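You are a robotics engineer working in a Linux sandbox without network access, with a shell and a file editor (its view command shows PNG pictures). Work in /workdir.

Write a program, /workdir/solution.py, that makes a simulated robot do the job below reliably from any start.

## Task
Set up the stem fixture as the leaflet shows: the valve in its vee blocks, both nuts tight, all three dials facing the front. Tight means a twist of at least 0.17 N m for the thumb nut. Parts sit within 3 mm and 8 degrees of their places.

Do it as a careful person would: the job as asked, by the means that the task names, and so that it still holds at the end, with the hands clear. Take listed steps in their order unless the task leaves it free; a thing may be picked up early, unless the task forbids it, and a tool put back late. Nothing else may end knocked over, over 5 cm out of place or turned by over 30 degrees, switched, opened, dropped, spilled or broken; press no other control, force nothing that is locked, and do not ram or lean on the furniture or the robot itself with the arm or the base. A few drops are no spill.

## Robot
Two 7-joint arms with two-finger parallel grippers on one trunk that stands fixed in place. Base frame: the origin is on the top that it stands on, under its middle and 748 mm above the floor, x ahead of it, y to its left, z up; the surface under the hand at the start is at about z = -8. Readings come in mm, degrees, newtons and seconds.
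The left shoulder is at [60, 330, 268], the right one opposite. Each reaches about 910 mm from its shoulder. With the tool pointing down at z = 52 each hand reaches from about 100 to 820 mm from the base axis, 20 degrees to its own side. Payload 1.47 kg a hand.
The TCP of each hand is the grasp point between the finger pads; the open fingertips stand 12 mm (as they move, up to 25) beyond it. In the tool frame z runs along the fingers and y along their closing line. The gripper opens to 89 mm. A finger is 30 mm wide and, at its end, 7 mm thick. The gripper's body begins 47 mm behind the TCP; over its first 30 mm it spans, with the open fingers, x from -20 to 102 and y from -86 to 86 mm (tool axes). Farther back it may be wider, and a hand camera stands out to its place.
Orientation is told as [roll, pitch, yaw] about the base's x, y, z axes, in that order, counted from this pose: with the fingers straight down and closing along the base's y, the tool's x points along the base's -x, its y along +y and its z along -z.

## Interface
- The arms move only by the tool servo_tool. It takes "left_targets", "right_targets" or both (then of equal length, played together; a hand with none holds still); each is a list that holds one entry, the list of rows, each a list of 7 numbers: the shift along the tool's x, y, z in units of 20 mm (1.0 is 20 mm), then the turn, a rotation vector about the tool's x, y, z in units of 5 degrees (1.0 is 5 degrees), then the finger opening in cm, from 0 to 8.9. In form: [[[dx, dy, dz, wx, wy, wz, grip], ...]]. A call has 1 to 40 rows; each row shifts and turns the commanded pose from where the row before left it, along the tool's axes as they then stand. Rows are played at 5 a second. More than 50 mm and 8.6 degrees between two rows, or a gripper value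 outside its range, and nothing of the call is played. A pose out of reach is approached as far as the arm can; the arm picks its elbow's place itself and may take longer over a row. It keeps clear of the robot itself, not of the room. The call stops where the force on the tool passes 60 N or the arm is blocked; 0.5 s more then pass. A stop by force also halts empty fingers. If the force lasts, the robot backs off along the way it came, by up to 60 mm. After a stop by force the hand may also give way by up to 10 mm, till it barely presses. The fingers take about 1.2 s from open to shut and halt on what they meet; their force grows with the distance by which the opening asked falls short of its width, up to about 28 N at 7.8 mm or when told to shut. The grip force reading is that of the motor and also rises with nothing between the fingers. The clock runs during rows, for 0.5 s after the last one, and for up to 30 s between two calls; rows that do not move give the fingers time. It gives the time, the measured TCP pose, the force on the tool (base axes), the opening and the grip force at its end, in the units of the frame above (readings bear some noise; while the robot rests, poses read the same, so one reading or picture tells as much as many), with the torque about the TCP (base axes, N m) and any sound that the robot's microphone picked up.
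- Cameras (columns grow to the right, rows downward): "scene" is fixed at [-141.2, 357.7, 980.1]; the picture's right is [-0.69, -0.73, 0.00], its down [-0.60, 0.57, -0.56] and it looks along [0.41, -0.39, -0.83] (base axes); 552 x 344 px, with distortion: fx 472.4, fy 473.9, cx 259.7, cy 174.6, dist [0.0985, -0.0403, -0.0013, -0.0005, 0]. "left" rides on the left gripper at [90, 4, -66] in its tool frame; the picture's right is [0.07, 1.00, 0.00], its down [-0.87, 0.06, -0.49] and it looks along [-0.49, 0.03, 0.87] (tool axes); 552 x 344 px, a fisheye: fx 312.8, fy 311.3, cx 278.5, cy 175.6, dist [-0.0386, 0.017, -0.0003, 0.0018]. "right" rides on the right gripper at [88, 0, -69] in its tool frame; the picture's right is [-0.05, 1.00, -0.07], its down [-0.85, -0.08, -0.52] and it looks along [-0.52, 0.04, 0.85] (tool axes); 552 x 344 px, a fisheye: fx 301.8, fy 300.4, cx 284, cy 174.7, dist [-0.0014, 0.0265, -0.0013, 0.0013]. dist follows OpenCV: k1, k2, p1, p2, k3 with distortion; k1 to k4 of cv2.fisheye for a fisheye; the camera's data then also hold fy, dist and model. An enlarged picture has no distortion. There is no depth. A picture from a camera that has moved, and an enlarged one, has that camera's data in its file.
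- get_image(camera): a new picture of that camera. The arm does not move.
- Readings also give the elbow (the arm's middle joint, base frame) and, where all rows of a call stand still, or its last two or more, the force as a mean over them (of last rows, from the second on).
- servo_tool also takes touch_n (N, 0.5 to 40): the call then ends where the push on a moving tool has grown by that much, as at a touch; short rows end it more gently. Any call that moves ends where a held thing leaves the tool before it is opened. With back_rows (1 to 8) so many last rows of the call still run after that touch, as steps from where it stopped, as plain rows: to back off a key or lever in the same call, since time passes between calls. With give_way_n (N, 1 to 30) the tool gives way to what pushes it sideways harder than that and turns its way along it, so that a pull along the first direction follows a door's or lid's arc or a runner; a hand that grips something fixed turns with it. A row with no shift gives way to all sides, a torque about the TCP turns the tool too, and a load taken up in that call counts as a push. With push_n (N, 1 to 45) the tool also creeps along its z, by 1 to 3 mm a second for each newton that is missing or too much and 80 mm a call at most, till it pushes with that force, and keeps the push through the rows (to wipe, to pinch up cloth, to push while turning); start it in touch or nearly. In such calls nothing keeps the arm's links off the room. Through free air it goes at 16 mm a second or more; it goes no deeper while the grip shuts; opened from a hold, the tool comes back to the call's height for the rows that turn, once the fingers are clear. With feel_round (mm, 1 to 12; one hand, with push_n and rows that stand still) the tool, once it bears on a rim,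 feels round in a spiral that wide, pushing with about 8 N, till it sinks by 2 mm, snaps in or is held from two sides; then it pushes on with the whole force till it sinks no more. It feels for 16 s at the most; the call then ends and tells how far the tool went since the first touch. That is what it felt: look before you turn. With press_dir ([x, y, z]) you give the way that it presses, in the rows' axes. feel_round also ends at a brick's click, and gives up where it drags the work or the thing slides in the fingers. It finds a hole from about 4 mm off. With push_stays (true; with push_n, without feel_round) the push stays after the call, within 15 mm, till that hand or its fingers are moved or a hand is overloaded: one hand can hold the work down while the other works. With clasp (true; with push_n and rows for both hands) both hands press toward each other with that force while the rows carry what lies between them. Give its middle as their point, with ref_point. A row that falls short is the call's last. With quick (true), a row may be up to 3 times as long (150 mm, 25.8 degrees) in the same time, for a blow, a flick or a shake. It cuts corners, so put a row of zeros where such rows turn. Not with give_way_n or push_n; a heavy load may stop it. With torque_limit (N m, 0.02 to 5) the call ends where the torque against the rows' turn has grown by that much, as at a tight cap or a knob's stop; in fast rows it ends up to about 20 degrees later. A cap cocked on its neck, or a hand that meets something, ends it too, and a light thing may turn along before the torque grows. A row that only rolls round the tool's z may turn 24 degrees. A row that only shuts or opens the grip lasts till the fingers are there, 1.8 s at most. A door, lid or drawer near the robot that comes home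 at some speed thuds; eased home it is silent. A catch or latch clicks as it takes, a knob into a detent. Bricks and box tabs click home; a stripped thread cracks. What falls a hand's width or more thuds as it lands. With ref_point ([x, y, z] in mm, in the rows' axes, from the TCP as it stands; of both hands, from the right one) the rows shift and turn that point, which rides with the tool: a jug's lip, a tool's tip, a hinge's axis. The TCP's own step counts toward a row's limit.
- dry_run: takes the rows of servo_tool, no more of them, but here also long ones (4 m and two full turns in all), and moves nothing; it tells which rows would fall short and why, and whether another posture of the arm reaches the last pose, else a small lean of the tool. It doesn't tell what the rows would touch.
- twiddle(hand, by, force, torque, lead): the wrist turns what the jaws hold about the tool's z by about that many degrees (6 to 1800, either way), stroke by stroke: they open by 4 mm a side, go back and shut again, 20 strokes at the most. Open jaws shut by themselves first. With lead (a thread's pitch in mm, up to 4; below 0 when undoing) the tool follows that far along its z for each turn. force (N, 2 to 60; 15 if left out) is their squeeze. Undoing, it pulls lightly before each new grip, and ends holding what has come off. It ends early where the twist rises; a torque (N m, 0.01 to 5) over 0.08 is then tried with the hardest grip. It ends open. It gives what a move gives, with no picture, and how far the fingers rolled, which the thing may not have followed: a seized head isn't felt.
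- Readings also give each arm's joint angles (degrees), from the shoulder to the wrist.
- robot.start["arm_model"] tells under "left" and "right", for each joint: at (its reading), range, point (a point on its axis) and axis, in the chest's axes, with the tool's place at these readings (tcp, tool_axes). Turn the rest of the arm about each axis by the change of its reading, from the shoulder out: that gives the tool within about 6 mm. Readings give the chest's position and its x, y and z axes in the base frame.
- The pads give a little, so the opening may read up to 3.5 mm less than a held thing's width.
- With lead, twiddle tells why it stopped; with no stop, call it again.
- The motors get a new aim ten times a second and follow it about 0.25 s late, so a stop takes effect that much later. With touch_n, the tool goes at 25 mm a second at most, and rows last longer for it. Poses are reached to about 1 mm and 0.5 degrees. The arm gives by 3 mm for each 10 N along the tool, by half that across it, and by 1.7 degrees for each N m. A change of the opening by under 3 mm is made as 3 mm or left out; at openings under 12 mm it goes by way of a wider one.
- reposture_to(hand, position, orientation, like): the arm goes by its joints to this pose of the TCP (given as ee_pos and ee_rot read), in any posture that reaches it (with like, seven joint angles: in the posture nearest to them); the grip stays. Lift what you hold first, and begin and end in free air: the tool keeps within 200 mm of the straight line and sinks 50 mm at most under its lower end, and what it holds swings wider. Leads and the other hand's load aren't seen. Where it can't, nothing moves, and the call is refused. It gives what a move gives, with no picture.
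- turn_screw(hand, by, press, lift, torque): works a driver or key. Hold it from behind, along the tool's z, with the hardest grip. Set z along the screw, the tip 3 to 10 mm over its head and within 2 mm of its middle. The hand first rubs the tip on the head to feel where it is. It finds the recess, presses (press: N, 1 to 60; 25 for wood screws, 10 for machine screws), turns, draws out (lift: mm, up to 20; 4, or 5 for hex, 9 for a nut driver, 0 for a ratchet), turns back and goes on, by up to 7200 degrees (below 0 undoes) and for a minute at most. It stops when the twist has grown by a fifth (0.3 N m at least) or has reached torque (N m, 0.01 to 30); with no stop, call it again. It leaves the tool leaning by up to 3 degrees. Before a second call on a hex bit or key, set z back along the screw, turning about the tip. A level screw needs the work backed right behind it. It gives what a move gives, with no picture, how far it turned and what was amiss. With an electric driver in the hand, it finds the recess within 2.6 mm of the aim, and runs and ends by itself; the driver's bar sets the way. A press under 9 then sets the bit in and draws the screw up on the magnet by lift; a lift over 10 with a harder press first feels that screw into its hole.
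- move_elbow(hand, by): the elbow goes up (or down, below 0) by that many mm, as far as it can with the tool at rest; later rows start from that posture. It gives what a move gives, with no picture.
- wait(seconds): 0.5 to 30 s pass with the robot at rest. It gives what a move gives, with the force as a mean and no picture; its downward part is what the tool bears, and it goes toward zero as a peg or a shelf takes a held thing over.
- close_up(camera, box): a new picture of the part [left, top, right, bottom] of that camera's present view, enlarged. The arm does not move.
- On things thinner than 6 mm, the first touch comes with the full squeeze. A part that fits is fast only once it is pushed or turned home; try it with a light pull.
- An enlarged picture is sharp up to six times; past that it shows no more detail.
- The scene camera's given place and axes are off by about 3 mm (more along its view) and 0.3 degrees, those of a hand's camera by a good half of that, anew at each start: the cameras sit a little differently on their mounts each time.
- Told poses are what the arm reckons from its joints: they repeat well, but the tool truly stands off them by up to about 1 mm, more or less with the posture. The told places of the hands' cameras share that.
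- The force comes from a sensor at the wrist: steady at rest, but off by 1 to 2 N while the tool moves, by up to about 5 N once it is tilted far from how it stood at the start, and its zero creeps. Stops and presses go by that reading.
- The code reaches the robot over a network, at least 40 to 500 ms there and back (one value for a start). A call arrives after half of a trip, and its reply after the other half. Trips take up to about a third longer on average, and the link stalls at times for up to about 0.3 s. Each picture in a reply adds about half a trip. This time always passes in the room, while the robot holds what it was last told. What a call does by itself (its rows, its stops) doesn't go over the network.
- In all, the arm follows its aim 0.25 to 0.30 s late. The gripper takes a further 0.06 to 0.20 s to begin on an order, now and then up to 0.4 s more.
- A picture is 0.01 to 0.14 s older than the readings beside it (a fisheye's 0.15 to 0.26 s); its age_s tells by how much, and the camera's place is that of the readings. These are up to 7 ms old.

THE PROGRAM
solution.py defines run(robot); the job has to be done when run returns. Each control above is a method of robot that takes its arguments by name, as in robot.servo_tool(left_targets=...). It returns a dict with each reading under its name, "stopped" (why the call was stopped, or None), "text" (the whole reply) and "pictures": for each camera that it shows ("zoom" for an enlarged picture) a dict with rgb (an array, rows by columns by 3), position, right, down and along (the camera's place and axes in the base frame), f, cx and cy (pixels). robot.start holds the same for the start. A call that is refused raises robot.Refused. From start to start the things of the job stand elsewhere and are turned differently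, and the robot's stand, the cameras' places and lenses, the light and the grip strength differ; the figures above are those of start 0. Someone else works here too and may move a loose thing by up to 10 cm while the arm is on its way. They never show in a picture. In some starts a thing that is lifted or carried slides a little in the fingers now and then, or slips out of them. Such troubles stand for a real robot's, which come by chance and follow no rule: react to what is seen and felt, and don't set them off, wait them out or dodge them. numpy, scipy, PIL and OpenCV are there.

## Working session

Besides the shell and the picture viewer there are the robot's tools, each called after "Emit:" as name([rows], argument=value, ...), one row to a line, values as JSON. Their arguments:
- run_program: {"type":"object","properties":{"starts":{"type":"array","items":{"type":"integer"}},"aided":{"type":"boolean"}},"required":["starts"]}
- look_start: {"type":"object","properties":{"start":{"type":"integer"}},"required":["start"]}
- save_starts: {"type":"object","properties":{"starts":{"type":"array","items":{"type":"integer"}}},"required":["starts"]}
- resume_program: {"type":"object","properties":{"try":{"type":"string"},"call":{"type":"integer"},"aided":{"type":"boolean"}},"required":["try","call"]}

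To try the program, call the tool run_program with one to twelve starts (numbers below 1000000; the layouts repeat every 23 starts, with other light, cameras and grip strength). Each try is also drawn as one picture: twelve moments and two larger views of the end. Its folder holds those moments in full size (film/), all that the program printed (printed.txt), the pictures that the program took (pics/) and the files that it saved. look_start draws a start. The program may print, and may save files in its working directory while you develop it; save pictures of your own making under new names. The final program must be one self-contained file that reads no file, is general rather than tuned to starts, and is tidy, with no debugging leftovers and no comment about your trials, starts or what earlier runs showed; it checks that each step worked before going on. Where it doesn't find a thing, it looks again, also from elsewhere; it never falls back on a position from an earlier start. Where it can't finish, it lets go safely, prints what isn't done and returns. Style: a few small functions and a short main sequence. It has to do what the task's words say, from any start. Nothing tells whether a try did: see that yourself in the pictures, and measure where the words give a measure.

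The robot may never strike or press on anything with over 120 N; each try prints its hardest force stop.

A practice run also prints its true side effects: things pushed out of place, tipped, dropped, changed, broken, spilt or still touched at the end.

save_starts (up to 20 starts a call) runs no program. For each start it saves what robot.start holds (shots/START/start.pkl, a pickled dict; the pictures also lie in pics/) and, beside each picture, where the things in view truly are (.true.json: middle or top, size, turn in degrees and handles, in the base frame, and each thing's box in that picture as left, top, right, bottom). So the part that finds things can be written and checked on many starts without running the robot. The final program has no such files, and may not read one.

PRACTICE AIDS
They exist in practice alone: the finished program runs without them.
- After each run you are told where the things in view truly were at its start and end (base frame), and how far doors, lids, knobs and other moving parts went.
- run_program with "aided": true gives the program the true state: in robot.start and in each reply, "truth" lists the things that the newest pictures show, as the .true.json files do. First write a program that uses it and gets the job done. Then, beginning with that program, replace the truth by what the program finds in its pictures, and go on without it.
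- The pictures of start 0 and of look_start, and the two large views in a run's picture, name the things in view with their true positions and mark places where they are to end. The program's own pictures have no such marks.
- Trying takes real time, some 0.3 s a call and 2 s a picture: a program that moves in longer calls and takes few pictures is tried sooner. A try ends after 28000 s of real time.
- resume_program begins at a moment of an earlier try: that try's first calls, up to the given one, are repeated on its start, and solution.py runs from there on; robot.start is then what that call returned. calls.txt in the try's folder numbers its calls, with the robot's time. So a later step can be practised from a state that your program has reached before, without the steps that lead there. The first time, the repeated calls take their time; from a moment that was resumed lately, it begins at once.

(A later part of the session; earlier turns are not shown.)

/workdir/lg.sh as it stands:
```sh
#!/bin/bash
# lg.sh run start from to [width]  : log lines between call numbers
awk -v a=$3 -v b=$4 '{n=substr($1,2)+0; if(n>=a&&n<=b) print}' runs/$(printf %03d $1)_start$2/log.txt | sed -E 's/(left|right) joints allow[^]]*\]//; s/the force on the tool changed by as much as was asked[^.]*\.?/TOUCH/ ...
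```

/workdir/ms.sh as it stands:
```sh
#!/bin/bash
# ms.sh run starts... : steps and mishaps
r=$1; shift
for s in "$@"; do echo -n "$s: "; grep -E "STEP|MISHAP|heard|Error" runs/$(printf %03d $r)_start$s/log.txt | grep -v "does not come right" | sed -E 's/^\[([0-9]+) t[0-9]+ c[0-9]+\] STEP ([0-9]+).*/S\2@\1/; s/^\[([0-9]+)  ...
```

```bash
cd /workdir && ./ms.sh 23 26; ./lg.sh 23 26 307 465 170 | grep -Ev 'refine|plan_move| err |track| pic |move_elbow' | head -120
```

```text
26: S0@125 [133 vee block is not where it was] S1@162 S2@184 S3@206 S4@228 S5@261 S6@285 S7@307 S8@342 S9@380 S10@432 [462 bush does not sit at its place] [705 bush does not sit at its place] [726 bush is not where it was] [756 bush is not where it was] [811 bush does not sit at its place] [920 bush does not sit at its place] [1076 bush does not sit at its place] [1211 bush does not sit at its place] [1303 bush does not sit at its place] 
[307] check_seat [pillar(308.9 -74.5 42.7|x-62 z0/83)] -> None
[307] STEP 7 bridge 0
[307] free_spot [dial(264.5 -149.1 8.2|x139 z92/-131)] -> [440. 280. -1.1]
[307] free_spot [dial(456.1 -86.5 8.5|x60 z87/150)] -> [440. 280. -1.1]
[311] . l 17 [448.3 320.1 76.9] [0 0 -178] F [0.2 -0.3 0.4] w 88.1 
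[313] confirm [bridge(450.0 318.4 4.6|x-178 z0/-177) [v63]] -> None
[314] . l 1 [448.3 320.1 76.8] [0 0 -178] F [0.2 -0.3 0.3] w 38.8 
[315] . l 1 [450.1 318. 72.4] [0 0 -178] F [0.4 -0.1 0.5] w 38.8 
[316] . l 12 {'touch_n': 4} [449.3 318.3 26.2] [0 0 -178] F [0.3 -0.1 0.7] w 38.8 
[317] . l 1 [449.3 318.3 26.2] [0 0 -178] F [0.3 -0.3 0.6] w 30.0 
[318] . l 3 [448.9 317.9 46.5] [0 0 -178] F [0.2 -0.2 -1.6] w 30.0 
[320] . l 18 [313.5 30.1 139.4] [0 0 89] F [0.6 -0.4 -1.4] w 30.0 
[322] in_hand [[1.27 bridge(313.0 29.8 117.0|x88 z0/-97) left 29.60 (450.0 318.4 26.8|x2 z180/3) (312.2 30.5 95.5|x-92 z180/-97)] v64 (0.6 -0.2 21.6|x180 z180/27)] -> [(0
[322] drift [0.1 -0.2 0. ] -0.00
[323] . l 1 [313.5 30.6 139.2] [0 0 88] F [0.7 -0.7 -1.3] w 30.0 
[324] . l 20 {'touch_n': 3.5} [313.2 30.3 125. ] [0 0 88] F [0.3 -0.6 -1. ] w 30.0 @8 TOUCH
[325] . l 3 {'push_n': 10, 'feel_round': 3, 'press_dir': [-0.01, -0.0, 1.0]} [312.8 31.6 98.7] [0 0 88] F [0.8 1.8 6.3] w 30.0 the left tool went since the first touch: [
[325] work_home [[1.27 bridge(313.0 29.8 117.0|x88 z0/-97) left 29.60 (450.0 318.4 26.8|x2 z180/3) (312.2 30.5 95.5|x-92 z180/-97)] (0.7 0.3 22.0|x180 z180/31) (312.8 31.
[326] . l 5 [312.1 31.5 136.8] [0 0 88] F [0.7 -1. -1.5] w 30.0 
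[328] in_hand [[1.27 bridge(311.6 29.6 117.2|x88 z14/88) left 29.60 (450.0 318.4 26.8|x2 z180/3) (312.2 30.5 95.5|x-92 z180/-97)] v65 (0.7 0.3 22.0|x180 z180/31)] -> [(1.
[328] drift [0.1 -0.3 0. ] -0.03
[329] . l 2 [312. 27.8 137.2] [0 -13 88] F [0.2 -0.1 -1.2] w 30.0 
[330] . l 20 {'touch_n': 3.5} [312.1 27.8 121.6] [0 -13 88] F [0.5 -0.1 -1.2] w 30.0 @9 TOUCH
[331] . l 3 {'push_n': 10, 'feel_round': 3, 'press_dir': [0.22, -0.0, 0.98]} [311.5 28.8 96.6] [0 -13 88] F [1. 4.7 7.2] w 30.0 the left tool went since the first touch: 
[331] work_home [[1.27 bridge(311.6 29.6 117.2|x88 z14/88) left 29.60 (450.0 318.4 26.8|x2 z180/3) (312.2 30.5 95.5|x-92 z180/-97)] (1.9 0.2 19.8|x-180 z167/179) (312.5 2
[332] . l 5 [309.6 28.1 137. ] [0 -13 88] F [0.2 -0.1 -1.6] w 30.0 
[334] in_hand [[1.27 bridge(309.3 30.3 119.4|x87 z13/88) left 29.60 (450.0 318.4 26.8|x2 z180/3) (312.2 30.5 95.5|x-92 z180/-97)] v66 (1.9 0.2 19.8|x-180 z167/179)] -> [(
[334] drift [-0.2 0.1 -0. ] -0.03
[335] . l 2 [313. 24.5 137.5] [0 -26 88] F [0.1 0.1 -1.5] w 30.0 
[336] . l 21 {'touch_n': 3.5} [312.2 23.2 117.6] [0 -25 88] F [-0.2 0.4 -1.4] w 30.0 @10 TOUCH
[337] . l 3 {'push_n': 10, 'feel_round': 3, 'press_dir': [0.42, -0.0, 0.91]} [312.6 27.4 90.8] [0 -25 87] F [0.2 2. 6.4] w 30.0 the left tool went since the first touch: 
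[337] work_home [[1.27 bridge(309.3 30.3 119.4|x87 z13/88) left 29.60 (450.0 318.4 26.8|x2 z180/3) (312.2 30.5 95.5|x-92 z180/-97)] (1.7 0.2 17.5|x-180 z154/179) (312.2 2
[338] . l 1 [312.9 27. 91.1] [0 -25 87] F [0.3 0.3 1.1] w 38.8 
[339] . l 5 [311.8 27.9 144.1] [1 -25 86] F [0. 0.6 0.9] w 38.8 
[340] . l 1 [311.7 27.8 144.1] [1 -25 86] F [0. 0.2 0.8] w 87.6 
[342] check_seat [bridge(312.2 30.5 73.3|x88 z0/83)] -> None
[342] STEP 8 nut -105.0
[346] . l 19 [357.8 424.3 78. ] [0 0 -166] F [0.2 0. 0.2] w 87.6 
[348] confirm [nut(358.1 424.9 6.5|x-4 z0/10) [v68]] -> None
[349] . l 1 [358. 424. 78.2] [0 0 -166] F [0.3 -0.1 0.2] w 32.3 
[350] . l 1 [357.9 425. 72.7] [0 0 -166] F [0.4 -0.2 0.6] w 32.3 
[351] . l 11 {'touch_n': 4} [357.9 424.7 28.7] [0 0 -166] F [0.2 -0.4 0.4] w 32.3 
[352] . l 1 [357.9 424.7 28.8] [0 0 -166] F [0.3 -0.6 0.6] w 23.7 
[353] . l 3 [357.8 424.8 49.1] [0 0 -166] F [0.2 -0.2 0.1] w 23.7 
[355] . l 14 [314.4 135.9 142.7] [0 0 148] F [0.1 -0.3 0.1] w 23.7 
[357] in_hand [[0.70 nut(314.7 135.9 120.6|x-47 z0/76) left 23.60 (358.1 424.9 29.1|x13 z180/-170) (315.6 135.4 115.9|x-32 z180/-97)] v69 (0.2 -0.1 22.3|x15 z180/-45)] ->
[357] drift [0. -0.6 -0. ] -0.04
[358] . l 1 [315.5 135.3 142.7] [0 0 148] F [0.3 -0.5 -0.1] w 23.7 
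[359] . l 13 {'touch_n': 3.5} [315.9 135.1 115. ] [0 0 148] F [1. -0.3 0.8] w 23.7 @13 TOUCH
[359] work_home [[0.70 nut(314.7 135.9 120.6|x-47 z0/76) left 23.60 (358.1 424.9 29.1|x13 z180/-170) (315.6 135.4 115.9|x-32 z180/-97)] (0.2 0.3 22.2|x15 z180/-43) (315.6
[360] . l 1 [315.8 135.1 115. ] [0 0 148] F [0.7 -0.4 0. ] w 32.3 
[361] . l 5 [315.4 135.5 169.6] [0 0 148] F [0.4 0.2 0.2] w 32.3 
[362] . l 1 [315.5 135.3 169.9] [0 0 148] F [0.4 -0.2 0.4] w 88.1 
[364] check_seat [nut(315.6 135.4 93.3|x-47 z0/83)] -> None
[368] . l 3 [315.8 134.9 166. ] [0 0 148] F [0.4 -0.3 0.3] w 88.1 
[369] . l 1 [315.6 135. 165.6] [0 0 148] F [0.3 -0.5 0.5] w 32.8 
[370] . l 1 [315.8 135.3 160.2] [0 0 148] F [0.2 -0.2 0.8] w 32.8 
[371] . l 12 {'touch_n': 4} [315.7 135.4 116.4] [0 0 149] F [0.5 -0.3 0.6] w 32.8 
[372] . l 1 [315.6 135.4 116.5] [0 0 148] F [0.3 -0.6 0.7] w 23.7 
[373] . l twiddle {'by': 1080, 'lead': 1.15, 'torque': 0.25} [316.5 134.9 111.8] [1 1 -12] F [0.5 0.3 0.5] w 35.6 fingers rolled: 1060.0 strokes: 7
[374] . l twiddle {'by': 1080, 'lead': 1.15, 'torque': 0.25} [316. 135.1 109. ] [0 -1 149] F [0.1 0.1 0.4] w 35.6 fingers rolled: 771.0 strokes: 8 stopped: the twist at t
[375] . l twiddle {'by': 1080, 'lead': 0.05, 'torque': 0.25} [316. 135.1 108.8] [0 -1 147] F [0.2 0.1 0.6] w 35.6 fingers rolled: 1.0 strokes: 2 stopped: the twist at the
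[376] . l 1 [316. 135.1 108.7] [0 -1 147] F [0.1 0. 0.6] w 32.3 
[377] . l 5 [315.8 135.4 164. ] [0 -1 147] F [0.1 -0.5 -0.2] w 32.3 
[378] . l 1 [315.9 135.4 164.1] [0 -1 147] F [0.1 -0.5 0.1] w 88.1 
[380] check_seat [nut(315.6 135.4 86.1|x-92 z0/83)] -> None
[380] STEP 9 nut 105.0
[384] . l 9 [222.5 295.6 81.6] [0 -23 165] F [0.3 0.1 1. ] w 88.1 
[386] small nut True [0.55 (219.3 297.4 6.3|x-0 z0/-11)]
[386] confirm [nut(219.4 297.3 6.4|x-1 z0/-8) [v72]] -> None
[387] . l 1 [222.7 295.4 81.7] [0 -23 165] F [0.3 0. 1. ] w 32.8 
[388] . l 1 [223.8 296. 76.6] [0 -23 164] F [0.1 0.3 1.2] w 32.8 
[389] . l 12 {'touch_n': 4} [223.5 296.4 31.3] [0 -23 164] F [0.4 0.4 0.5] w 32.8 
[390] . l 1 [223.4 296.4 31.4] [0 -22 164] F [0.4 0.1 0.5] w 23.7 
[391] . l 3 [223.1 296.3 51.6] [0 -22 164] F [0.5 0.1 0.2] w 23.7 
[393] . l 18 [310.8 -78.5 145.1] [0 -22 118] F [-0.1 0.7 0.9] w 23.7 
[395] in_hand [[2.19 nut(309.0 -74.6 120.0|x-47 z0/-23) left 23.60 (223.3 296.3 31.7|x-16 z157/164) (310.7 -78.0 118.6|x-62 z158/118)] v73 (5.8 0.2 24.6|x-16 z158/-180)] 
[395] drift [0.2 -0. -0. ] -0.04
[396] . l 1 [311.2 -78.2 144.9] [0 -22 118] F [-0.1 0.8 0.6] w 23.7 
[397] . l 13 {'touch_n': 3.5} [311.4 -78.3 140.8] [0 -22 118] F [0.2 0.4 0.3] w 23.7 @4 TOUCH
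[398] . l 24 {'push_n': 7, 'press_dir': [0.37, 0.0, 0.93]} [311.6 -77.6 140.3] [0 -22 118] F [-0.5 2.8 6.3] w 23.2 
[399] . l 24 {'push_n': 7, 'press_dir': [0.37, 0.0, 0.93]} [311.8 -78.1 140.2] [0 -22 118] F [-0.9 2.5 6.7] w 23.2 
[400] . l 3 {'push_n': 10, 'feel_round': 3, 'press_dir': [0.37, 0.0, 0.93]} [313.7 -78.8 139.9] [0 -22 119] F [-1.3 4.2 9.1] w 23.2 the left tool went since the first tou
[401] . l 24 {'push_n': 7, 'press_dir': [0.38, 0.0, 0.93]} [312.8 -78.8 142. ] [0 -22 118] F [-1.8 3.2 5.6] w 23.2 
[401] work_home [[2.19 nut(309.0 -74.6 120.0|x-47 z0/-23) left 23.60 (223.3 296.3 31.7|x-16 z157/164) (310.7 -78.0 118.6|x-62 z158/118)] (5.6 0.3 24.8|x-16 z158/-180) (31
[402] . l 1 [312.7 -78.2 143.4] [0 -22 118] F [-1.6 4.1 4.7] w 23.2 
[404] in_hand [[2.19 nut(311.0 -75.7 120.5|x-46 z11/115) left 23.60 (223.3 296.3 31.7|x-16 z157/164) (310.7 -78.0 118.6|x-62 z158/118)] v74 (5.6 0.3 24.8|x-16 z158/-180)]
[404] drift [0.2 -0.3 -0. ] -0.06
[405] . l 2 [312.7 -81.2 142.3] [-1 -33 119] F [-0.1 0.9 0.9] w 23.2 
[406] . l 13 {'touch_n': 3.5} [312.3 -81.4 133.4] [-1 -33 119] F [-0.1 0.9 1.6] w 23.2 @5 TOUCH
[407] . l 24 {'push_n': 7, 'press_dir': [0.54, 0.01, 0.84]} [312.3 -83.6 133.9] [-1 -33 118] F [-1.7 2.8 7.3] w 23.2 
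[408] . l 24 {'push_n': 7, 'press_dir': [0.54, 0.01, 0.84]} [314.2 -83.8 131.6] [-1 -32 119] F [1.2 1.6 6.8] w 23.2 
[409] . l 3 {'push_n': 10, 'feel_round': 3, 'press_dir': [0.54, 0.02, 0.84]} [313.6 -82.3 113.4] [0 -33 118] F [-0.2 1.1 1.5] w 23.2 the left tool went since the first to
[409] work_home [[2.19 nut(311.0 -75.7 120.5|x-46 z11/115) left 23.60 (223.3 296.3 31.7|x-16 z157/164) (310.7 -78.0 118.6|x-62 z158/118)] (5.9 0.3 22.3|x-18 z147/-179) (3
[410] . l 1 [313.5 -82.3 113.3] [0 -33 118] F [-0.3 1. 0.9] w 32.3 
[411] . l 5 [313.7 -82.6 169. ] [0 -33 118] F [-0.2 1.1 0.5] w 32.3 
[412] . l 1 [313.7 -82.4 168.5] [0 -33 118] F [-0.2 1. 0.4] w 88.1 
[414] check_seat [nut(308.9 -74.5 93.3|x-47 z0/83)] -> None
[416] . l 27 [159.6 602.6 327.8] [0 0 170] F [0.4 0.4 0.7] w 88.1 
[420] . r 22 [308.2 -74.4 164.3] [0 0 -137] F [-0.7 -1.1 -0.2] w 88.1 
[421] . r 1 [308.5 -74.8 164.3] [0 0 -137] F [-0.8 -1. 0.1] w 32.8 
[422] . r 1 [308.6 -74.8 158.8] [0 0 -137] F [-1.1 -1. 0.1] w 32.8 
[423] . r 11 {'touch_n': 4} [309. -74.4 116.3] [0 0 -137] F [-0.6 -1.1 0.2] w 32.8 
[424] . r 1 [308.8 -74.3 116.2] [0 0 -137] F [-1.2 -0.4 0.3] w 23.7 
[425] . r twiddle {'by': 1080, 'lead': 1.15, 'torque': 0.25} [308.7 -74. 113.9] [0 0 43] F [-0.5 -0.8 0.1] w 35.1 fingers rolled: 1080.0 strokes: 7
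[426] . r twiddle {'by': 1080, 'lead': 1.15, 'torque': 0.25} [309.4 -73.6 111.8] [0 1 62] F [-0.5 -1. 0.7] w 35.1 fingers rolled: 710.0 strokes: 7 stopped: the twist at t
[427] . r twiddle {'by': 1080, 'lead': 1.15, 'torque': 0.25} [309.5 -73.4 111.7] [0 1 62] F [-0.4 -0.7 0.6] w 35.6 fingers rolled: 1.0 strokes: 2 stopped: the twist at th
[428] . r 1 [309.5 -73.4 111.6] [0 1 62] F [-0.3 -0.7 0.5] w 32.3 
[429] . r 5 [309.4 -73.9 166.7] [0 1 62] F [-0.6 -0.5 0.2] w 32.3 
[430] . r 1 [309.4 -73.9 166.5] [0 1 62] F [-0.7 -0.5 0.1] w 88.1 
[432] check_seat [nut(308.9 -74.5 86.1|x-92 z0/83)] -> None
[432] STEP 10 bush 0.0
[436] . r 21 [512.6 -285.8 86.6] [0 0 -179] F [-0.6 -0.6 0.2] w 88.1 
[438] confirm [bush(512.3 -284.6 8.4|x3 z0/41) [v77]] -> None
[439] . r 1 [512.7 -285.5 86.7] [0 0 -179] F [-0.4 -0.6 0.2] w 28.8 
[440] . r 1 [512.2 -284.4 81.2] [0 0 -179] F [-0.3 -0.8 0.7] w 28.8 
[441] . r 12 {'touch_n': 4} [512. -283.9 35.8] [0 0 -179] F [-0.6 -0.7 0.6] w 28.8 
[442] . r 1 [512.4 -284.8 36. ] [0 0 -179] F [-0.7 -0.9 0.9] w 20.0 
[443] . r 3 [512.2 -285. 56.7] [0 0 -179] F [-0.6 -0.6 0.1] w 20.0 
[445] . r 16 [313.1 30.9 132.9] [0 0 -122] F [-0.6 -0.6 0.2] w 20.0 
```

```bash
cd /workdir && cat dv.py dev/dv.py 2>/dev/null | head -40; python3 dev/dv.py 23 26 520 150 c313,c322,c328,c334,c342,c414 2>&1 | tail -3; ./lg.sh 23 26 322 342 520 | grep -E 'first touch|in_hand|refine' | cut -c1-460 | head -30
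```

```text
# dv.py run start size radius n,n,cCALL... : views with the believed pose (taken from the next view's state) of the thing nearest the aim
exec(open('/workdir/dev/util.py').read())
ms=metas(rundir(sys.argv[1],sys.argv[2])); ims=[]; size=int(sys.argv[3])
for n in sys.argv[5].split(','):
    m=ms[int(n)] if n[0]!='c' else at_call(ms,int(n[1:])); v=load(m); nx=ms[min(m['n']+1,len(ms)-1)]
    th=min([t for t in things_of(nx)+things_of(m) if t.name in COUNTS],key=lambda t:round(norm(t.middle-m['point'])/15))
    ims.append(overlay(v.crop(m['point'],float(sys.argv[4]),size),[(th.shape,th.pose)] if norm(th.middle-m['point'])<25 and not os.environ.get('NO') else [],gain=(110,143,115),text=str(m['n'])))
    print(m['n'],[(t['name'][-5:],t['centre'],t['tilt'],t['yaw']) for t in sorted(m['truth'] or [],key=lambda t:norm(t['centre']-m['point']))[:1]])
mont('pics/v.png',ims,min(len(ims),1400//size),1)
python3.13: can't open file '/workdir/dev/dv.py': [Errno 2] No such file or directory
[322] refine in_hand 0.65 shift [-0.5 0. -0.5] turn [0.2 -0.1 0.1]
[322] in_hand [[1.27 bridge(313.0 29.8 117.0|x88 z0/-97) left 29.60 (450.0 318.4 26.8|x2 z180/3) (312.2 30.5 95.5|x-92 z180/-97)] v64 (0.6 -0.2 21.6|x180 z180/27)] -> [(0.7 0.3 22.0|x180 z180/31) True]
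[325] . l 3 {'push_n': 10, 'feel_round': 3, 'press_dir': [-0.01, -0.0, 1.0]} [312.8 31.6 98.7] [0 0 88] F [0.8 1.8 6.3] w 30.0 the left tool went since the first touch: [-1.0, 1.1, -3.5]
[328] refine in_hand 0.36 shift [0.2 0.2 0.2] turn [-0. 0. 1.4]
[328] refine in_hand 0.35 shift [0.1 0.1 0.4] turn [-4.7 0.2 0.9]
[328] refine in_hand 0.34 shift [0.5 0.1 1.3] turn [-2.7 0.2 1.3]
[328] refine in_hand 0.41 shift [0.1 -0.2 -0.8] turn [-6.3 0.3 0.8]
[328] refine in_hand 0.37 shift [0.4 0.9 1.4] turn [-4.9 0.3 1. ]
[328] refine in_hand 0.35 shift [0.1 0.6 1.5] turn [-3.9 0.2 1. ]
[328] refine in_hand 0.34 shift [0.6 -1.3 -0.4] turn [-4.2 0.3 1.2]
[328] refine in_hand 0.10 shift [0.1 0.9 0.5] turn [-0.9 0. 0.1]
[328] refine in_hand 0.08 shift [-0. -0.9 -0.6] turn [2. -0.1 0.2]
[328] refine in_hand 0.12 shift [0. 0.6 -0.4] turn [-2.7 0.1 0.1]
[328] refine in_hand 0.11 shift [-0.1 0.1 -0.5] turn [-1.4 -0. 0.2]
[328] refine in_hand 0.10 shift [0.1 0.4 1.1] turn [0.3 -0. 0. ]
[328] refine in_hand 0.09 shift [0. 1. 1.] turn [-1.9 0.1 -0.1]
[328] refine in_hand 0.73 shift [0.1 2.5 0.5] turn [0.6 -0.1 -0.1]
[328] in_hand [[1.27 bridge(311.6 29.6 117.2|x88 z14/88) left 29.60 (450.0 318.4 26.8|x2 z180/3) (312.2 30.5 95.5|x-92 z180/-97)] v65 (0.7 0.3 22.0|x180 z180/31)] -> [(1.9 0.2 19.8|x-180 z167/179) True]
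[331] . l 3 {'push_n': 10, 'feel_round': 3, 'press_dir': [0.22, -0.0, 0.98]} [311.5 28.8 96.6] [0 -13 88] F [1. 4.7 7.2] w 30.0 the left tool went since the first touch: [-1.0, 0.7, -3.2]
[334] refine in_hand 0.08 shift [0.1 0.1 0.2] turn [0. 0. 0.2]
[334] refine in_hand 0.30 shift [0.3 -0.2 0.6] turn [-3.3 0.2 1.1]
[334] refine in_hand 0.08 shift [0. 0.1 0.1] turn [-1.8 0.1 -0.1]
[334] refine in_hand 0.28 shift [0.2 0.3 0.9] turn [-2.3 0.1 1.1]
[334] refine in_hand 0.10 shift [0. 0. 0.3] turn [-2.7 0.1 0. ]
[334] refine in_hand 0.34 shift [0.2 1.2 1.5] turn [-4.3 0.3 1.2]
[334] refine in_hand 0.06 shift [0. -0.2 -0.7] turn [-0.2 0. 0.1]
[334] refine in_hand 0.06 shift [-0. -0.5 -1.2] turn [0.3 -0. 0.1]
[334] refine in_hand 0.08 shift [0. -0.2 -0.6] turn [-1.9 0.1 0. ]
[334] refine in_hand 0.07 shift [0.1 1.1 1.5] turn [-2.5 0.1 0. ]
[334] refine in_hand 0.09 shift [-0. -0.3 -0.3] turn [-3. 0.2 -0.1]
```

```bash
cd /workdir && NO=1 python3 dv.py 23 26 460 150 c313,c322,c328,c334,c342,c414 2>&1 | tail -6
```

```text
63 [('ridge', [494.0, 320.0, 5.0], 0, -178.0)]
64 [('ridge', [313.0, -13.0, 116.0], 2, 88.0)]
65 [('ridge', [311.0, -11.0, 126.0], 13, 88.0)]
66 [('ridge', [308.0, -9.0, 128.0], 13, 87.0)]
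67 [('valve', [310.0, 34.0, 49.0], 86, -93.0)]
75 [('b nut', [310.0, -74.0, 92.0], 0, -133.0)]
```

View /workdir/pics/v.png

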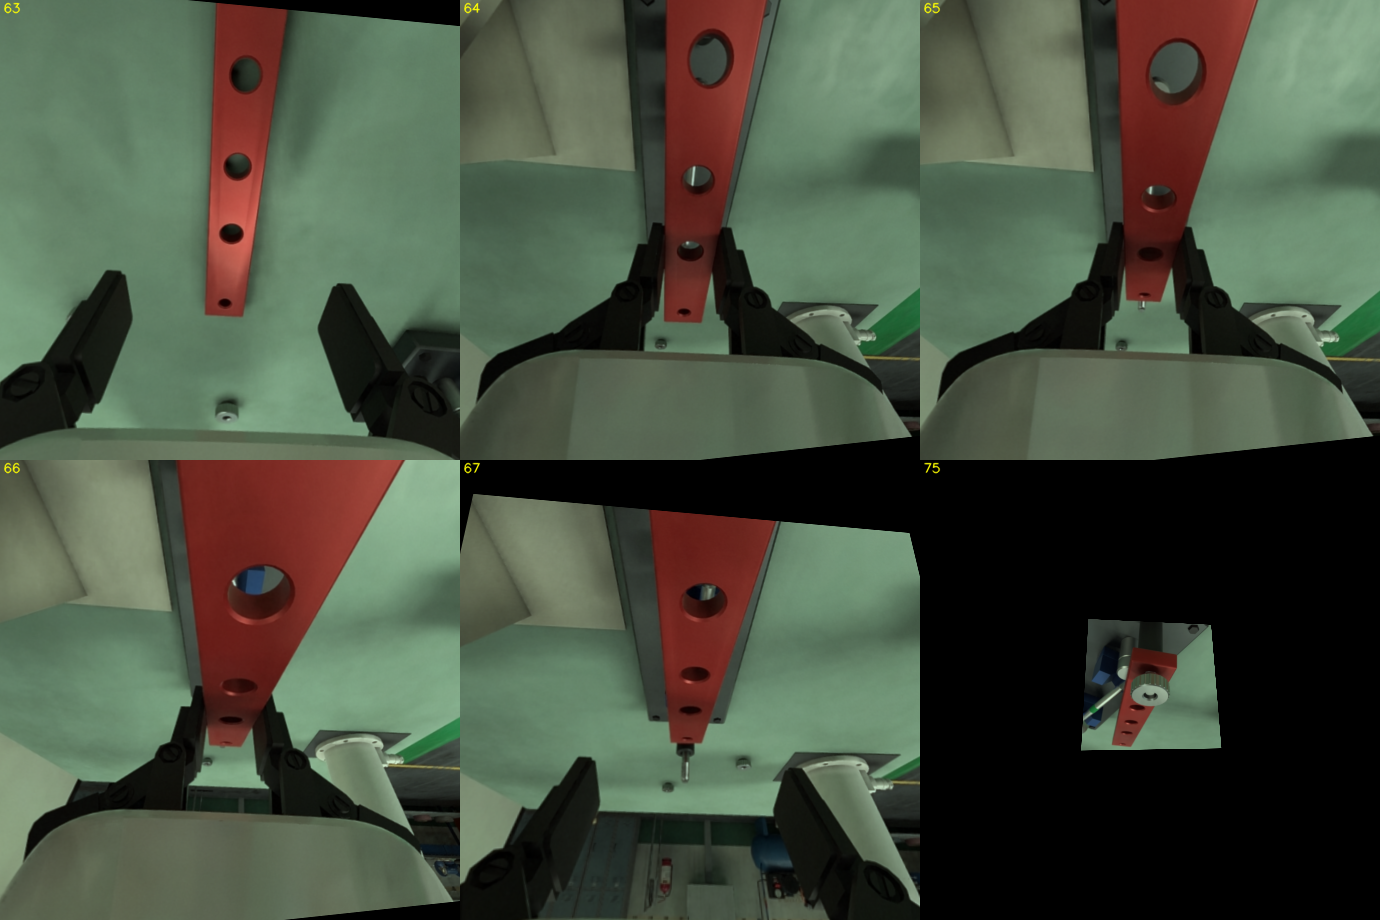

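```bash
cd /workdir && grep -n "bridge" runs/023_start26/log.txt | grep -E "track|large|confirm|err" | head -12 | cut -c1-260; ./lg.sh 23 26 311 314 260; ./lg.sh 23 26 341 342 260; cat src/d_find.py src/c_vision.py
```

```text
441:[313 t498 c45] confirm [ bridge(450.0 318.4 4.6|x-178 z0/-177) [v63]] -> None cpu 0.1
[311] . l 17 [448.3 320.1 76.9] [0 0 -178] F [0.2 -0.3 0.4] w 88.1 
[311] err [-1.5 0.9 0.1]
[313] pic 63 left [449.8 319.2 4.6] 144 f 265
[313] track [(449.8 319.2 4.6|x-178 z0/-63) [v63] [8 8 0.30 0.01 0.01 8] 10 False] -> [0.66 (450.0 318.4 4.6|x-178 z0/-177)]
[313] confirm [bridge(450.0 318.4 4.6|x-178 z0/-177) [v63]] -> None
[314] . l 1 [448.3 320.1 76.8] [0 0 -178] F [0.2 -0.3 0.3] w 38.8 
[342] pic 67 left [312.2 30.5 73.3] 144 f 233
[342] refine seat 0.35 shift [0. 0. 0.4] turn [-0.5 0.1 1.1]
[342] check_seat [bridge(312.2 30.5 73.3|x88 z0/83)] -> None
[342] STEP 8 nut -105.0
[342] plan_move [nut(220.0 296.8 6.0|x-1 z0/6) <(24, 4, 4)> <(24,)>] -> [2.08 nut(220.0 296.8 6.0|x-1 z0/6) left 23.60 (223.8 295.7 31.3|x-16 z157/164) (318.9 133.3 118.6|x-32 z158/148)]
[342] plan_move [nut(358.3 424.5 6.0|x-2 z0/-52) <(24, 4, 4)> <(24,)>] -> [0.70 nut(358.3 424.5 6.0|x-2 z0/-52) left 23.60 (358.3 424.5 28.6|x13 z180/128) (315.6 135.4 115.9|x-32 z180/-97)]
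[342] plan_move [nut(358.3 424.5 6.0|x-2 z0/-52) <(24, 4, 4)> <(24,)>] -> [0.70 nut(358.3 424.5 6.0|x-2 z0/-52) left 23.60 (358.3 424.5 28.6|x13 z180/128) (315.6 135.4 115.9|x-32 z180/-97)]
[342] plan_move [nut(358.3 424.5 6.0|x-2 z0/-52) <(24, 4, 4)> <(24,)>] -> [0.70 nut(358.3 424.5 6.0|x-2 z0/-52) left 23.60 (358.3 424.5 28.6|x13 z180/128) (315.6 135.4 115.9|x-32 z180/-97)]
# ---------------------------------------------------------------- finding things in a picture

# Each tone: the least and the most by which it is redder, bluer and lighter than the table (as logarithms),
# and the change of hue over which the likeness fades.
TONES = {
    'table': ((-.04, -.04, -1), (.04, .04, .3), .08), 'paper': ((.1, .04, -.2), (.35, .25, .9), .08),
    'iron': ((.07, .06, -1.1), (.3, .3, .05), .1), 'steel': ((.06, .04, -.9), (.35, .28, 1.2), .18),
    'dark': ((-.08, -.08, -3), (.3, .28, -.7), .2), 'blue': ((-1.2, .33, -1.7), (-.08, 1.1, .6), .2),
    'red': ((.8, -.6, -1.4), (2.2, .7, .4), .25), 'green': ((-1.5, -.9, -1), (-.3, 0, .5), .2),
    'face': ((.08, -.06, .2), (.35, .25, 1), .1), 'case': ((.03, 0, -3), (.3, .28, -.25), .2),
    'brass': ((.12, -1.8, -1.4), (.7, -.42, .7), .25), 'wood': ((.3, -.45, -.9), (.85, 0, .5), .13),
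}
ON_LEVEL, LYING, FREE = (8, 8, .3, .01, .01, 8), (8, 8, 4, .01, .01, 8), (8, 8, 8, 10, 10, 10)


def ramp(value, zero, one):
    return np.clip((value - zero) / (one - zero), 0, 1)


def tone_likeness(colours, tones=TONES):
    """How well colours, given as multiples of the table's colour, suit each of the tones."""
    traits = np.log(colours[..., :3] + .04) @ np.float32([[1, 0, 1 / 3], [-1, -1, 1 / 3], [0, 1, 1 / 3]])
    gaps = [norm((traits - np.clip(traits, low, high)) / [fade, fade, .4], axis=-1)
            for low, high, fade in map(TONES.get, tones)]
    return np.float32(1 - np.stack(gaps, -1).clip(0, 1)) * colours[..., 3:].clip(0, 1)


def surface_tones(shape, pose, view):
    """Pixels on the surface that a view sees of a shape, their tones' numbers and their weights.

    Bright metal that mirrors the table counts for little.
    """
    eye = apply(inv(pose), view.eye)
    points, normals, solids = np.split(shape.patches, [3, 6], 1)
    solids, sight = solids[:, 0].astype(int), unit(eye - points)
    facing = (sight * normals).sum(1)
    mirrors_table = (2 * facing[:, None] * normals - sight) @ pose[2, :3] < 0
    weights = facing * np.where(mirrors_table & np.isin(shape.tones, ('steel', 'brass'))[solids], .15, 1)
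    seen = np.flatnonzero(facing > .2)
    seen = seen[~shape.hides(points[seen], eye) & view.shows(apply(pose, points[seen]))]
    tones = np.array([list(TONES).index(tone) for tone in shape.tones])[solids[seen]]
    return view.project(apply(pose, points[seen])), tones, weights[seen] / (weights[seen].sum() + 1)


def match(shape, pose, views, known=False):
    """From 0 to 1: how well the views agree with a shape at this pose; colour counts less for a known thing."""
    agreeing, expected, shown = 0, 15, max(view.shows(apply(pose, shape.patches[::3, :3])).mean() for view in views)
    for view in views:
        spots, tones, weights = surface_tones(shape, pose, view)
        likeness = tone_likeness(sample(view.image, spots))[np.arange(len(tones)), tones] @ weights
        _, pixels, normals, lengths = drawing(shape, pose, view)
        offsets, clear = nearest_edges(view, pixels, normals, 2)
        agreeing += (clear * np.exp(-(offsets / 1.5) ** 2)) @ lengths * min(1, .15 + .5 * known + 1.2 * likeness)
        expected += lengths.sum()
    return agreeing / expected * ramp(shown, .1, .55)


def framed(views, shape, pose, size=180):
    """The views cut down to a shape, no finer than they are sharp."""
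    middle, radius = apply(pose, shape.middle), 1.2 * shape.radius + 4
    return [v.crop(middle, radius, int(min(size, 2.6 * radius * v.focal / norm(middle - v.eye)))) for v in views]


def slide(shape, poses, view, slack):
    """Slides each pose across a view by up to slack; gives (score, pose) at its best place, the best first."""
    cell = max(.7, shape.radius / 30)
    steps = int(slack / cell) + 1
    size = 2 * (int(1.5 * shape.radius / cell) + steps + 3)
    view = view.crop(apply(poses[0], shape.middle), size * cell / 2, size, level=True)
    view.screens = []
    strength = norm(view.slopes, axis=2, keepdims=True)
    directions = np.exp(2j * np.pi * np.arange(12) / 12)
    alike = np.maximum(unit(view.slopes) @ np.float32([directions.real, directions.imag]), 0)
    edges = cv2.dilate(alike ** 2 * strength ** 2 / (strength ** 2 + 4 * FAINT_EDGE ** 2), np.ones((3, 3)))
    maps = np.ascontiguousarray(np.dstack([cv2.blur(edges, (3, 3)), tone_likeness(view.image)]).transpose(2, 1, 0))
    windows = sliding_window_view(maps, (2 * steps + 1,) * 2, axis=(1, 2))
    found = []
    for pose in poses:
        _, pixels, normals, lengths = drawing(shape, pose, view)
        spots, tones, weights = surface_tones(shape, pose, view)
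        layers = np.r_[np.round(bearing(normals) / 15).astype(int) % 12, tones + 12]
        u, v = np.clip(np.round(np.vstack([pixels, spots])).astype(int) - steps, 0, windows.shape[1] - 1).T
        scores = np.tensordot(np.float32(np.r_[lengths / (lengths.sum() + 20), .6 * weights]), windows[layers, u, v], 1)
        middle = apply(pose, shape.middle)
        pixel = view.project(middle) + np.unravel_index(scores.argmax(), scores.shape) - steps
        found.append((scores.max() / 1.6, shift(*(view.at_height(pixel, middle[2]) - middle)) @ pose))
    return sorted(found, key=lambda pair: -pair[0])


def refine(shape, pose, views, spreads, axes=SAME, known=False):
    """Fits a pose to the views, within spreads along and about the given axes; gives (match, pose)."""
    for size, reaches in ((90, (4, 3, 2)), (200 if shape.radius < 40 else 330, (4, 3, 2, 2))):
        pivot, cuts = moved_to(axes, apply(pose, shape.middle)), framed(views, shape, pose, size)
        local = inv(pivot) @ pose
        pose = pivot @ nudge(adjust(shape, lambda x, _: pivot @ nudge(x) @ local, spreads, cuts, reaches)) @ local
    return match(shape, pose, cuts, known), pose


def track(shape, pose, views, spreads, slack, known=False):
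    """Finds a thing again that may be off its pose by about slack; gives (match, pose)."""
    heights = (0, -5, 5) if spreads == FREE and len(views) > 1 else (0,)
    starts = [pose] + [start for _, start in slide(shape, [shift(0, 0, z) @ pose for z in heights], views[-1], slack)]
    return best_of(refine(shape, start, views, spreads, known=known) for start in starts)


def laid(shape, orientation, point):
    """The pose of a shape that has this orientation and rests on a level face at a point."""
    corners, middle = apply(orientation, shape.corners), apply(orientation, shape.middle)
    return shift(*(point - [middle[0], middle[1], corners[:, 2].min()])) @ orientation


def peaks(image, spacing, least):
    """Pixels of an image's local maxima, the highest first."""
    v, u = np.nonzero((image >= cv2.dilate(image, np.ones((spacing, spacing)))) & (image > least))
    return np.c_[u, v][np.argsort(-image[v, u])].astype(float)


def tone_spots(shape, view, floor):
    """The spots of the table over which the tone of a shape's first solid gathers."""
    spread = np.sqrt(shape.hulls[0].area) / 8 * view.focal / (view.eye[2] - floor)
    near, far = (cv2.GaussianBlur(tone_likeness(view.image, shape.tones[:1]), (0, 0), k * spread) for k in (1, 3))
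    return [view.at_height(pixel, floor + 10) - 10 * Z for pixel in peaks(near - far, int(5 * spread) + 3, .17)[:4]]


def busy_spots(view, floor):
    """The points, well inside a view, about which edges that no shadow explains run in many directions."""
    per_mm, image = view.focal / (view.eye[2] - floor), view.image.copy()
    image[..., :3] = cv2.GaussianBlur(image[..., :3], (0, 0), 1)
    slopes = View(image, view.pose, view.focal, view.centre).slopes
    foreign = cv2.dilate(1 - tone_likeness(image, ['table', 'wood', 'iron']).max(2), np.ones((5, 5)))
    weight = (ramp(norm(slopes, axis=2), .012, .04) * ramp(foreign, .1, .5))[..., None]
    field = cv2.GaussianBlur(np.dstack([unit(slopes) * weight, weight]), (0, 0), 6 * per_mm)
    pixels = peaks(field[..., 2] - norm(field[..., :2], axis=2), int(20 * per_mm), .05)
    points = [view.at_height(pixel, floor + 18) for pixel in pixels]
    return [point for point in points if view.shows(point + ring(12, 0)).mean() > .7 and in_open(view, [point])[0]]


def in_open(view, points):
    """Whether points lie well away from a view's border and from the fingers."""
    seen = np.pad(np.uint8(view.image[1:-1, 1:-1, 3] > 0), 1)
    room = sample(cv2.distanceTransform(seen, cv2.DIST_L2, 3), view.project(np.array(points)))
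    return room * norm(points - view.eye, axis=1) / view.focal > 35


def find_large(shape, points, views, turns=spins(60), slack=70, spreads=LYING):
    """The best (match, pose) of a large thing that lies near one of the points."""
    found = []
    for point, view in product(points, views):
        if view.shows(np.array([point]))[0]:
            found += slide(shape, [laid(shape, orientation, point) for orientation in turns], view, slack)[:3]
    found.sort(key=lambda pair: -pair[0])
    return best_of(refine(shape, pose, views, spreads) for _, pose in found[:6])


def find_small(name, shape, point, view, handy):
    """The best (match, pose) of a small part that lies near a point."""
    near = view.crop(point + 10 * Z, 28, 40).image
    if name != 'dial' and tone_likeness(near, shape.tones[:1]).mean() < .025:
        return 0, None
    poses = [laid(shape, orientation, point) for orientation in resting_turns(name, handy)]
    found = slide(shape, [moved_to(pose, np.r_[point[:2], pose[2, 3]]) for pose in poses], view,
                  max(22, .9 * shape.radius))
    return best_of(refine(shape, pose, [view], freedom(name, pose)) for score, pose in found[:4] if score > .25)


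def way_up(shape, pose, view, radii):
    """The pose of a standing part: upside down if its top shows a rim between these radii, and else upright."""
    _, pose = track(shape, pose if pose[2, 2] > 0 else pose @ UPSIDE_DOWN, [view], ON_LEVEL, 5)
    cut = framed([view], shape, pose, 110)[0]
    pixels = cut.project(np.array([ring(radius, shape.corners[:, 2].max(), pose) for radius in np.linspace(*radii, 10)]))
    rim = (sample(cut.slopes, pixels) * doubled(unit(pixels[-1] - pixels[0]))).sum(2).max(0)
    return pose if np.median(rim) < .04 else track(shape, pose @ UPSIDE_DOWN, [view], ON_LEVEL, 5)[1]


def freedom(name, pose):
    """How far a part's pose may be from a guess: a part that stands on a face can only shift and spin."""
    return ON_LEVEL if abs(pose[2, 2]) > .9999 and name != 'dial' else FREE


def paper_edge(frames, views):
    """The (strength, length, pose) of the line along which the table most clearly gives way to paper.

    It is looked for along the x and ahead on the y of each frame.
    """
    xs, ys, found = np.arange(-420., 421, 5), np.arange(130., 331, 4), []
    maps = [np.dstack([tone_likeness(view.image, ['paper', 'table']), view.image[..., 3]]) for view in views]
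    for frame in frames:
        points = apply(frame, box(xs, ys, [0])).reshape(len(xs), -1, 3)
        paper, table, seen = np.moveaxis([sample(m, view.project(points)) for m, view in zip(maps, views)], 3, 0)
        votes = (paper[..., 3:] * table[..., 1:-2] * table[..., :-3]).sum(0) / seen[..., 3:].sum(0).clip(1)
        total = np.cumsum(votes - .25, 0)
        gain = total - np.minimum.accumulate(total)
        right, row = np.unravel_index(gain.argmax(), gain.shape)
        ends = xs[[total[:right + 1, row].argmin(), right]] + 2.5
        found.append((gain.max(), np.ptp(ends), frame @ shift(ends.mean(), ys[row + 2], 0)))
    return best_of(found)


def best_of(found):
    return max(found, key=lambda entry: entry[0], default=(0, None))


# ---------------------------------------------------------------- pictures

FAINT_EDGE = .02


class View:
    """A picture without distortion, its camera's pose, and the things that may hide others in it.

    The picture's fourth channel is 0 where nothing can be seen, 2 where all is accounted for, and else 1.
    """

    def __init__(self, image, pose, focal, centre, screens=(), side=None):
        self.image, self.pose, self.focal, self.centre = image, pose, focal, np.array(centre)
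        self.screens, self.side = list(screens), side
        self.eye = pose[:3, 3]

    def project(self, points):
        local = (points - self.eye) @ self.pose[:3, :3]
        return self.centre + self.focal * local[..., :2] / np.maximum(local[..., 2:], 1)

    def ray(self, pixel):
        return unit(self.pose[:3, :3] @ np.r_[(pixel - self.centre) / self.focal, 1])

    def at_height(self, pixel, height):
        ray = self.ray(pixel)
        return self.eye + ray * (height - self.eye[2]) / min(ray[2], -.05)

    def shows(self, points, border=3):
        pixels = self.project(points)
        shown = ((pixels > border) & (pixels < np.array(self.image.shape[1::-1]) - 1 - border)).all(1)
        shown &= sample(self.image, pixels)[:, 3] > .99
        for screen in self.screens:
            shown &= ~hidden(screen, points, self.eye)
        return shown

    def crop(self, point, radius, size, level=False):
        """The picture of a ball, size pixels across, if the camera were aimed at it or (level) straight down."""
        pose = moved_to(swing(self.pose[:3, 2], -Z if level else point - self.eye) @ self.pose, self.eye)
        local = apply(inv(pose), point)
        focal, centre = size / 2 * local[2] / radius, (size - 1) / 2 - size / 2 * local[:2] / radius
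        old, new = (np.array([[f, 0, c[0]], [0, f, c[1]], [0, 0, 1]])
                    for f, c in ((self.focal, self.centre), (focal, centre)))
        warp = new @ pose[:3, :3].T @ self.pose[:3, :3] @ inv(old)
        smooth = cv2.GaussianBlur(self.image, (0, 0), max(.3, .45 * self.focal / focal))
        return View(cv2.warpPerspective(smooth, warp, (size, size)), pose, focal, centre, self.screens, self.side)

    def without(self, things, margin):
        """This view with the things, or just the edges of those that others can lie on, marked as accounted for."""
        flat = [t for t in things if t.name in (*SUPPORTS, 'foot')]
        solids = [apply(t.pose, solid) for t in things if t not in flat and t.name != 'wall' for solid in t.shape.solids]
        known, image = covered(self, solids, self.image.shape[:2], margin), self.image.copy()
        for thing in flat:
            _, pixels, normals, lengths = drawing(thing.shape, thing.pose, self)
            along, per_mm = normals[:, ::-1] * [.5, -.5] * lengths[:, None], self.focal / norm(thing.middle - self.eye)
            strokes = list(np.int32(np.stack([pixels - along, pixels + along], 1)))
            cv2.polylines(known, strokes, False, 1, int(2 * margin * per_mm) + 1)
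        image[..., 3] *= 1 + known
        return View(image, self.pose, self.focal, self.centre, self.screens, self.side)

    def halved(self):
        return View(cv2.pyrDown(self.image), self.pose, self.focal / 2, self.centre / 2, self.screens, self.side)

    @cached_property
    def slopes(self):
        """Edge strength as a vector at twice the angle of the edge's normal."""
        logs = cv2.GaussianBlur(np.log(self.image[..., :3] + .15), (0, 0), .6)
        dx, dy = (cv2.Scharr(logs, -1, *d) / 32 for d in ((1, 0), (0, 1)))
        field = np.dstack([(dx * dx - dy * dy).mean(2), 2 * (dx * dy).mean(2)])
        field *= cv2.dilate(abs(self.image[..., 3] - 1), np.ones((5, 5)))[..., None] < .02
        return field / np.sqrt(norm(field, axis=2, keepdims=True) + 1e-12)


def sample(image, pixels):
    flat = np.float32(pixels).reshape(len(pixels), -1, 2) if len(pixels) else np.zeros((1, 1, 2), np.float32)
    values = cv2.remap(image, flat, None, cv2.INTER_LINEAR)
    return values[:len(pixels)].reshape(pixels.shape[:-1] + image.shape[2:])


def covered(view, solids, size, margin):
    """The pixels that convex solids cover, widened by a margin in mm."""
    mask = np.zeros(size, np.uint8)
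    for corners in solids:
        outline = cv2.convexHull(np.clip(view.project(corners), -3e4, 3e4).astype(np.int32))
        cv2.fillConvexPoly(mask, outline, 1)
        cv2.polylines(mask, [outline], True, 1, int(2 * margin * view.focal / norm(corners.mean(0) - view.eye)) + 1)
    return mask


def drawing(shape, pose, view):
    """Where a shape's edges fall in a view: (own points, pixels, unit normals, lengths in pixels)."""
    points, tangents = shape.outline(apply(inv(pose), view.eye))
    shown = view.shows(apply(pose, points))
    points, tangents = points[shown], tangents[shown]
    pixels = view.project(apply(pose, points))
    along = view.project(apply(pose, points + tangents)) - pixels
    return points, pixels, unit(along)[:, ::-1] * [1, -1], norm(along, axis=1)


def doubled(normals):
    return np.c_[normals[:, 0] ** 2 - normals[:, 1] ** 2, 2 * normals.prod(1)]


def nearest_edges(view, pixels, normals, reach):
    """For each drawn point: the offset along its normal to a like edge in the picture, and its clearness."""
    steps = np.arange(-reach - 1, reach + 2.)
    slopes = sample(view.slopes, pixels[:, None] + steps[:, None] * normals[:, None])
    strength = np.maximum(np.einsum('nkd,nd->nk', slopes, doubled(normals)), 0)
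    before, here, after = strength[:, :-2], strength[:, 1:-1], strength[:, 2:]
    clear = here ** 2 / (here ** 2 + FAINT_EDGE ** 2) * (here / (norm(slopes[:, 1:-1], axis=2) + 1e-9)) ** 3
    clear *= (here >= before) & (here >= after)
    offsets = steps[1:-1] + np.clip((after - before) / (4 * here - 2 * before - 2 * after + 1e-9), -.5, .5)
    best = np.arange(len(pixels)), (clear * here ** .25 * np.exp(-(offsets / reach) ** 2)).argmax(1)
    return offsets[best], clear[best]


def adjust(shape, pose_in, spreads, views, reaches):
    """Finds the numbers x (about 0, with these spreads) that lay the edges of pose_in(x, view) on the views."""
    x, spreads = np.zeros(len(spreads)), np.array(spreads, float)
    for reach in reaches:
        rows, gaps, weights = [], [], []
        for view in views:
            points, pixels, normals, lengths = drawing(shape, pose_in(x * spreads, view), view)
            offsets, clear = nearest_edges(view, pixels, normals, reach)
            varied = [view.project(apply(pose_in((x + d) * spreads, view), points)) for d in .01 * np.eye(len(x))]
            rows.append(((varied - pixels) * normals).sum(2).T / .01)
            gaps.append(offsets)
            weights.append(clear * np.minimum(lengths, 4) / (2 * reach ** 2))
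        rows, gaps, weights, step = np.vstack(rows), np.hstack(gaps), np.hstack(weights), 0 * x
        for softness in (1, .5, .3, .3):
            weighted = rows.T * weights / (1 + ((gaps - rows @ step) / (softness * reach)) ** 2) ** 2
            step = np.linalg.solve(weighted @ rows + np.eye(len(x)), weighted @ gaps - x)
        x = x + step
    return x * spreads
```

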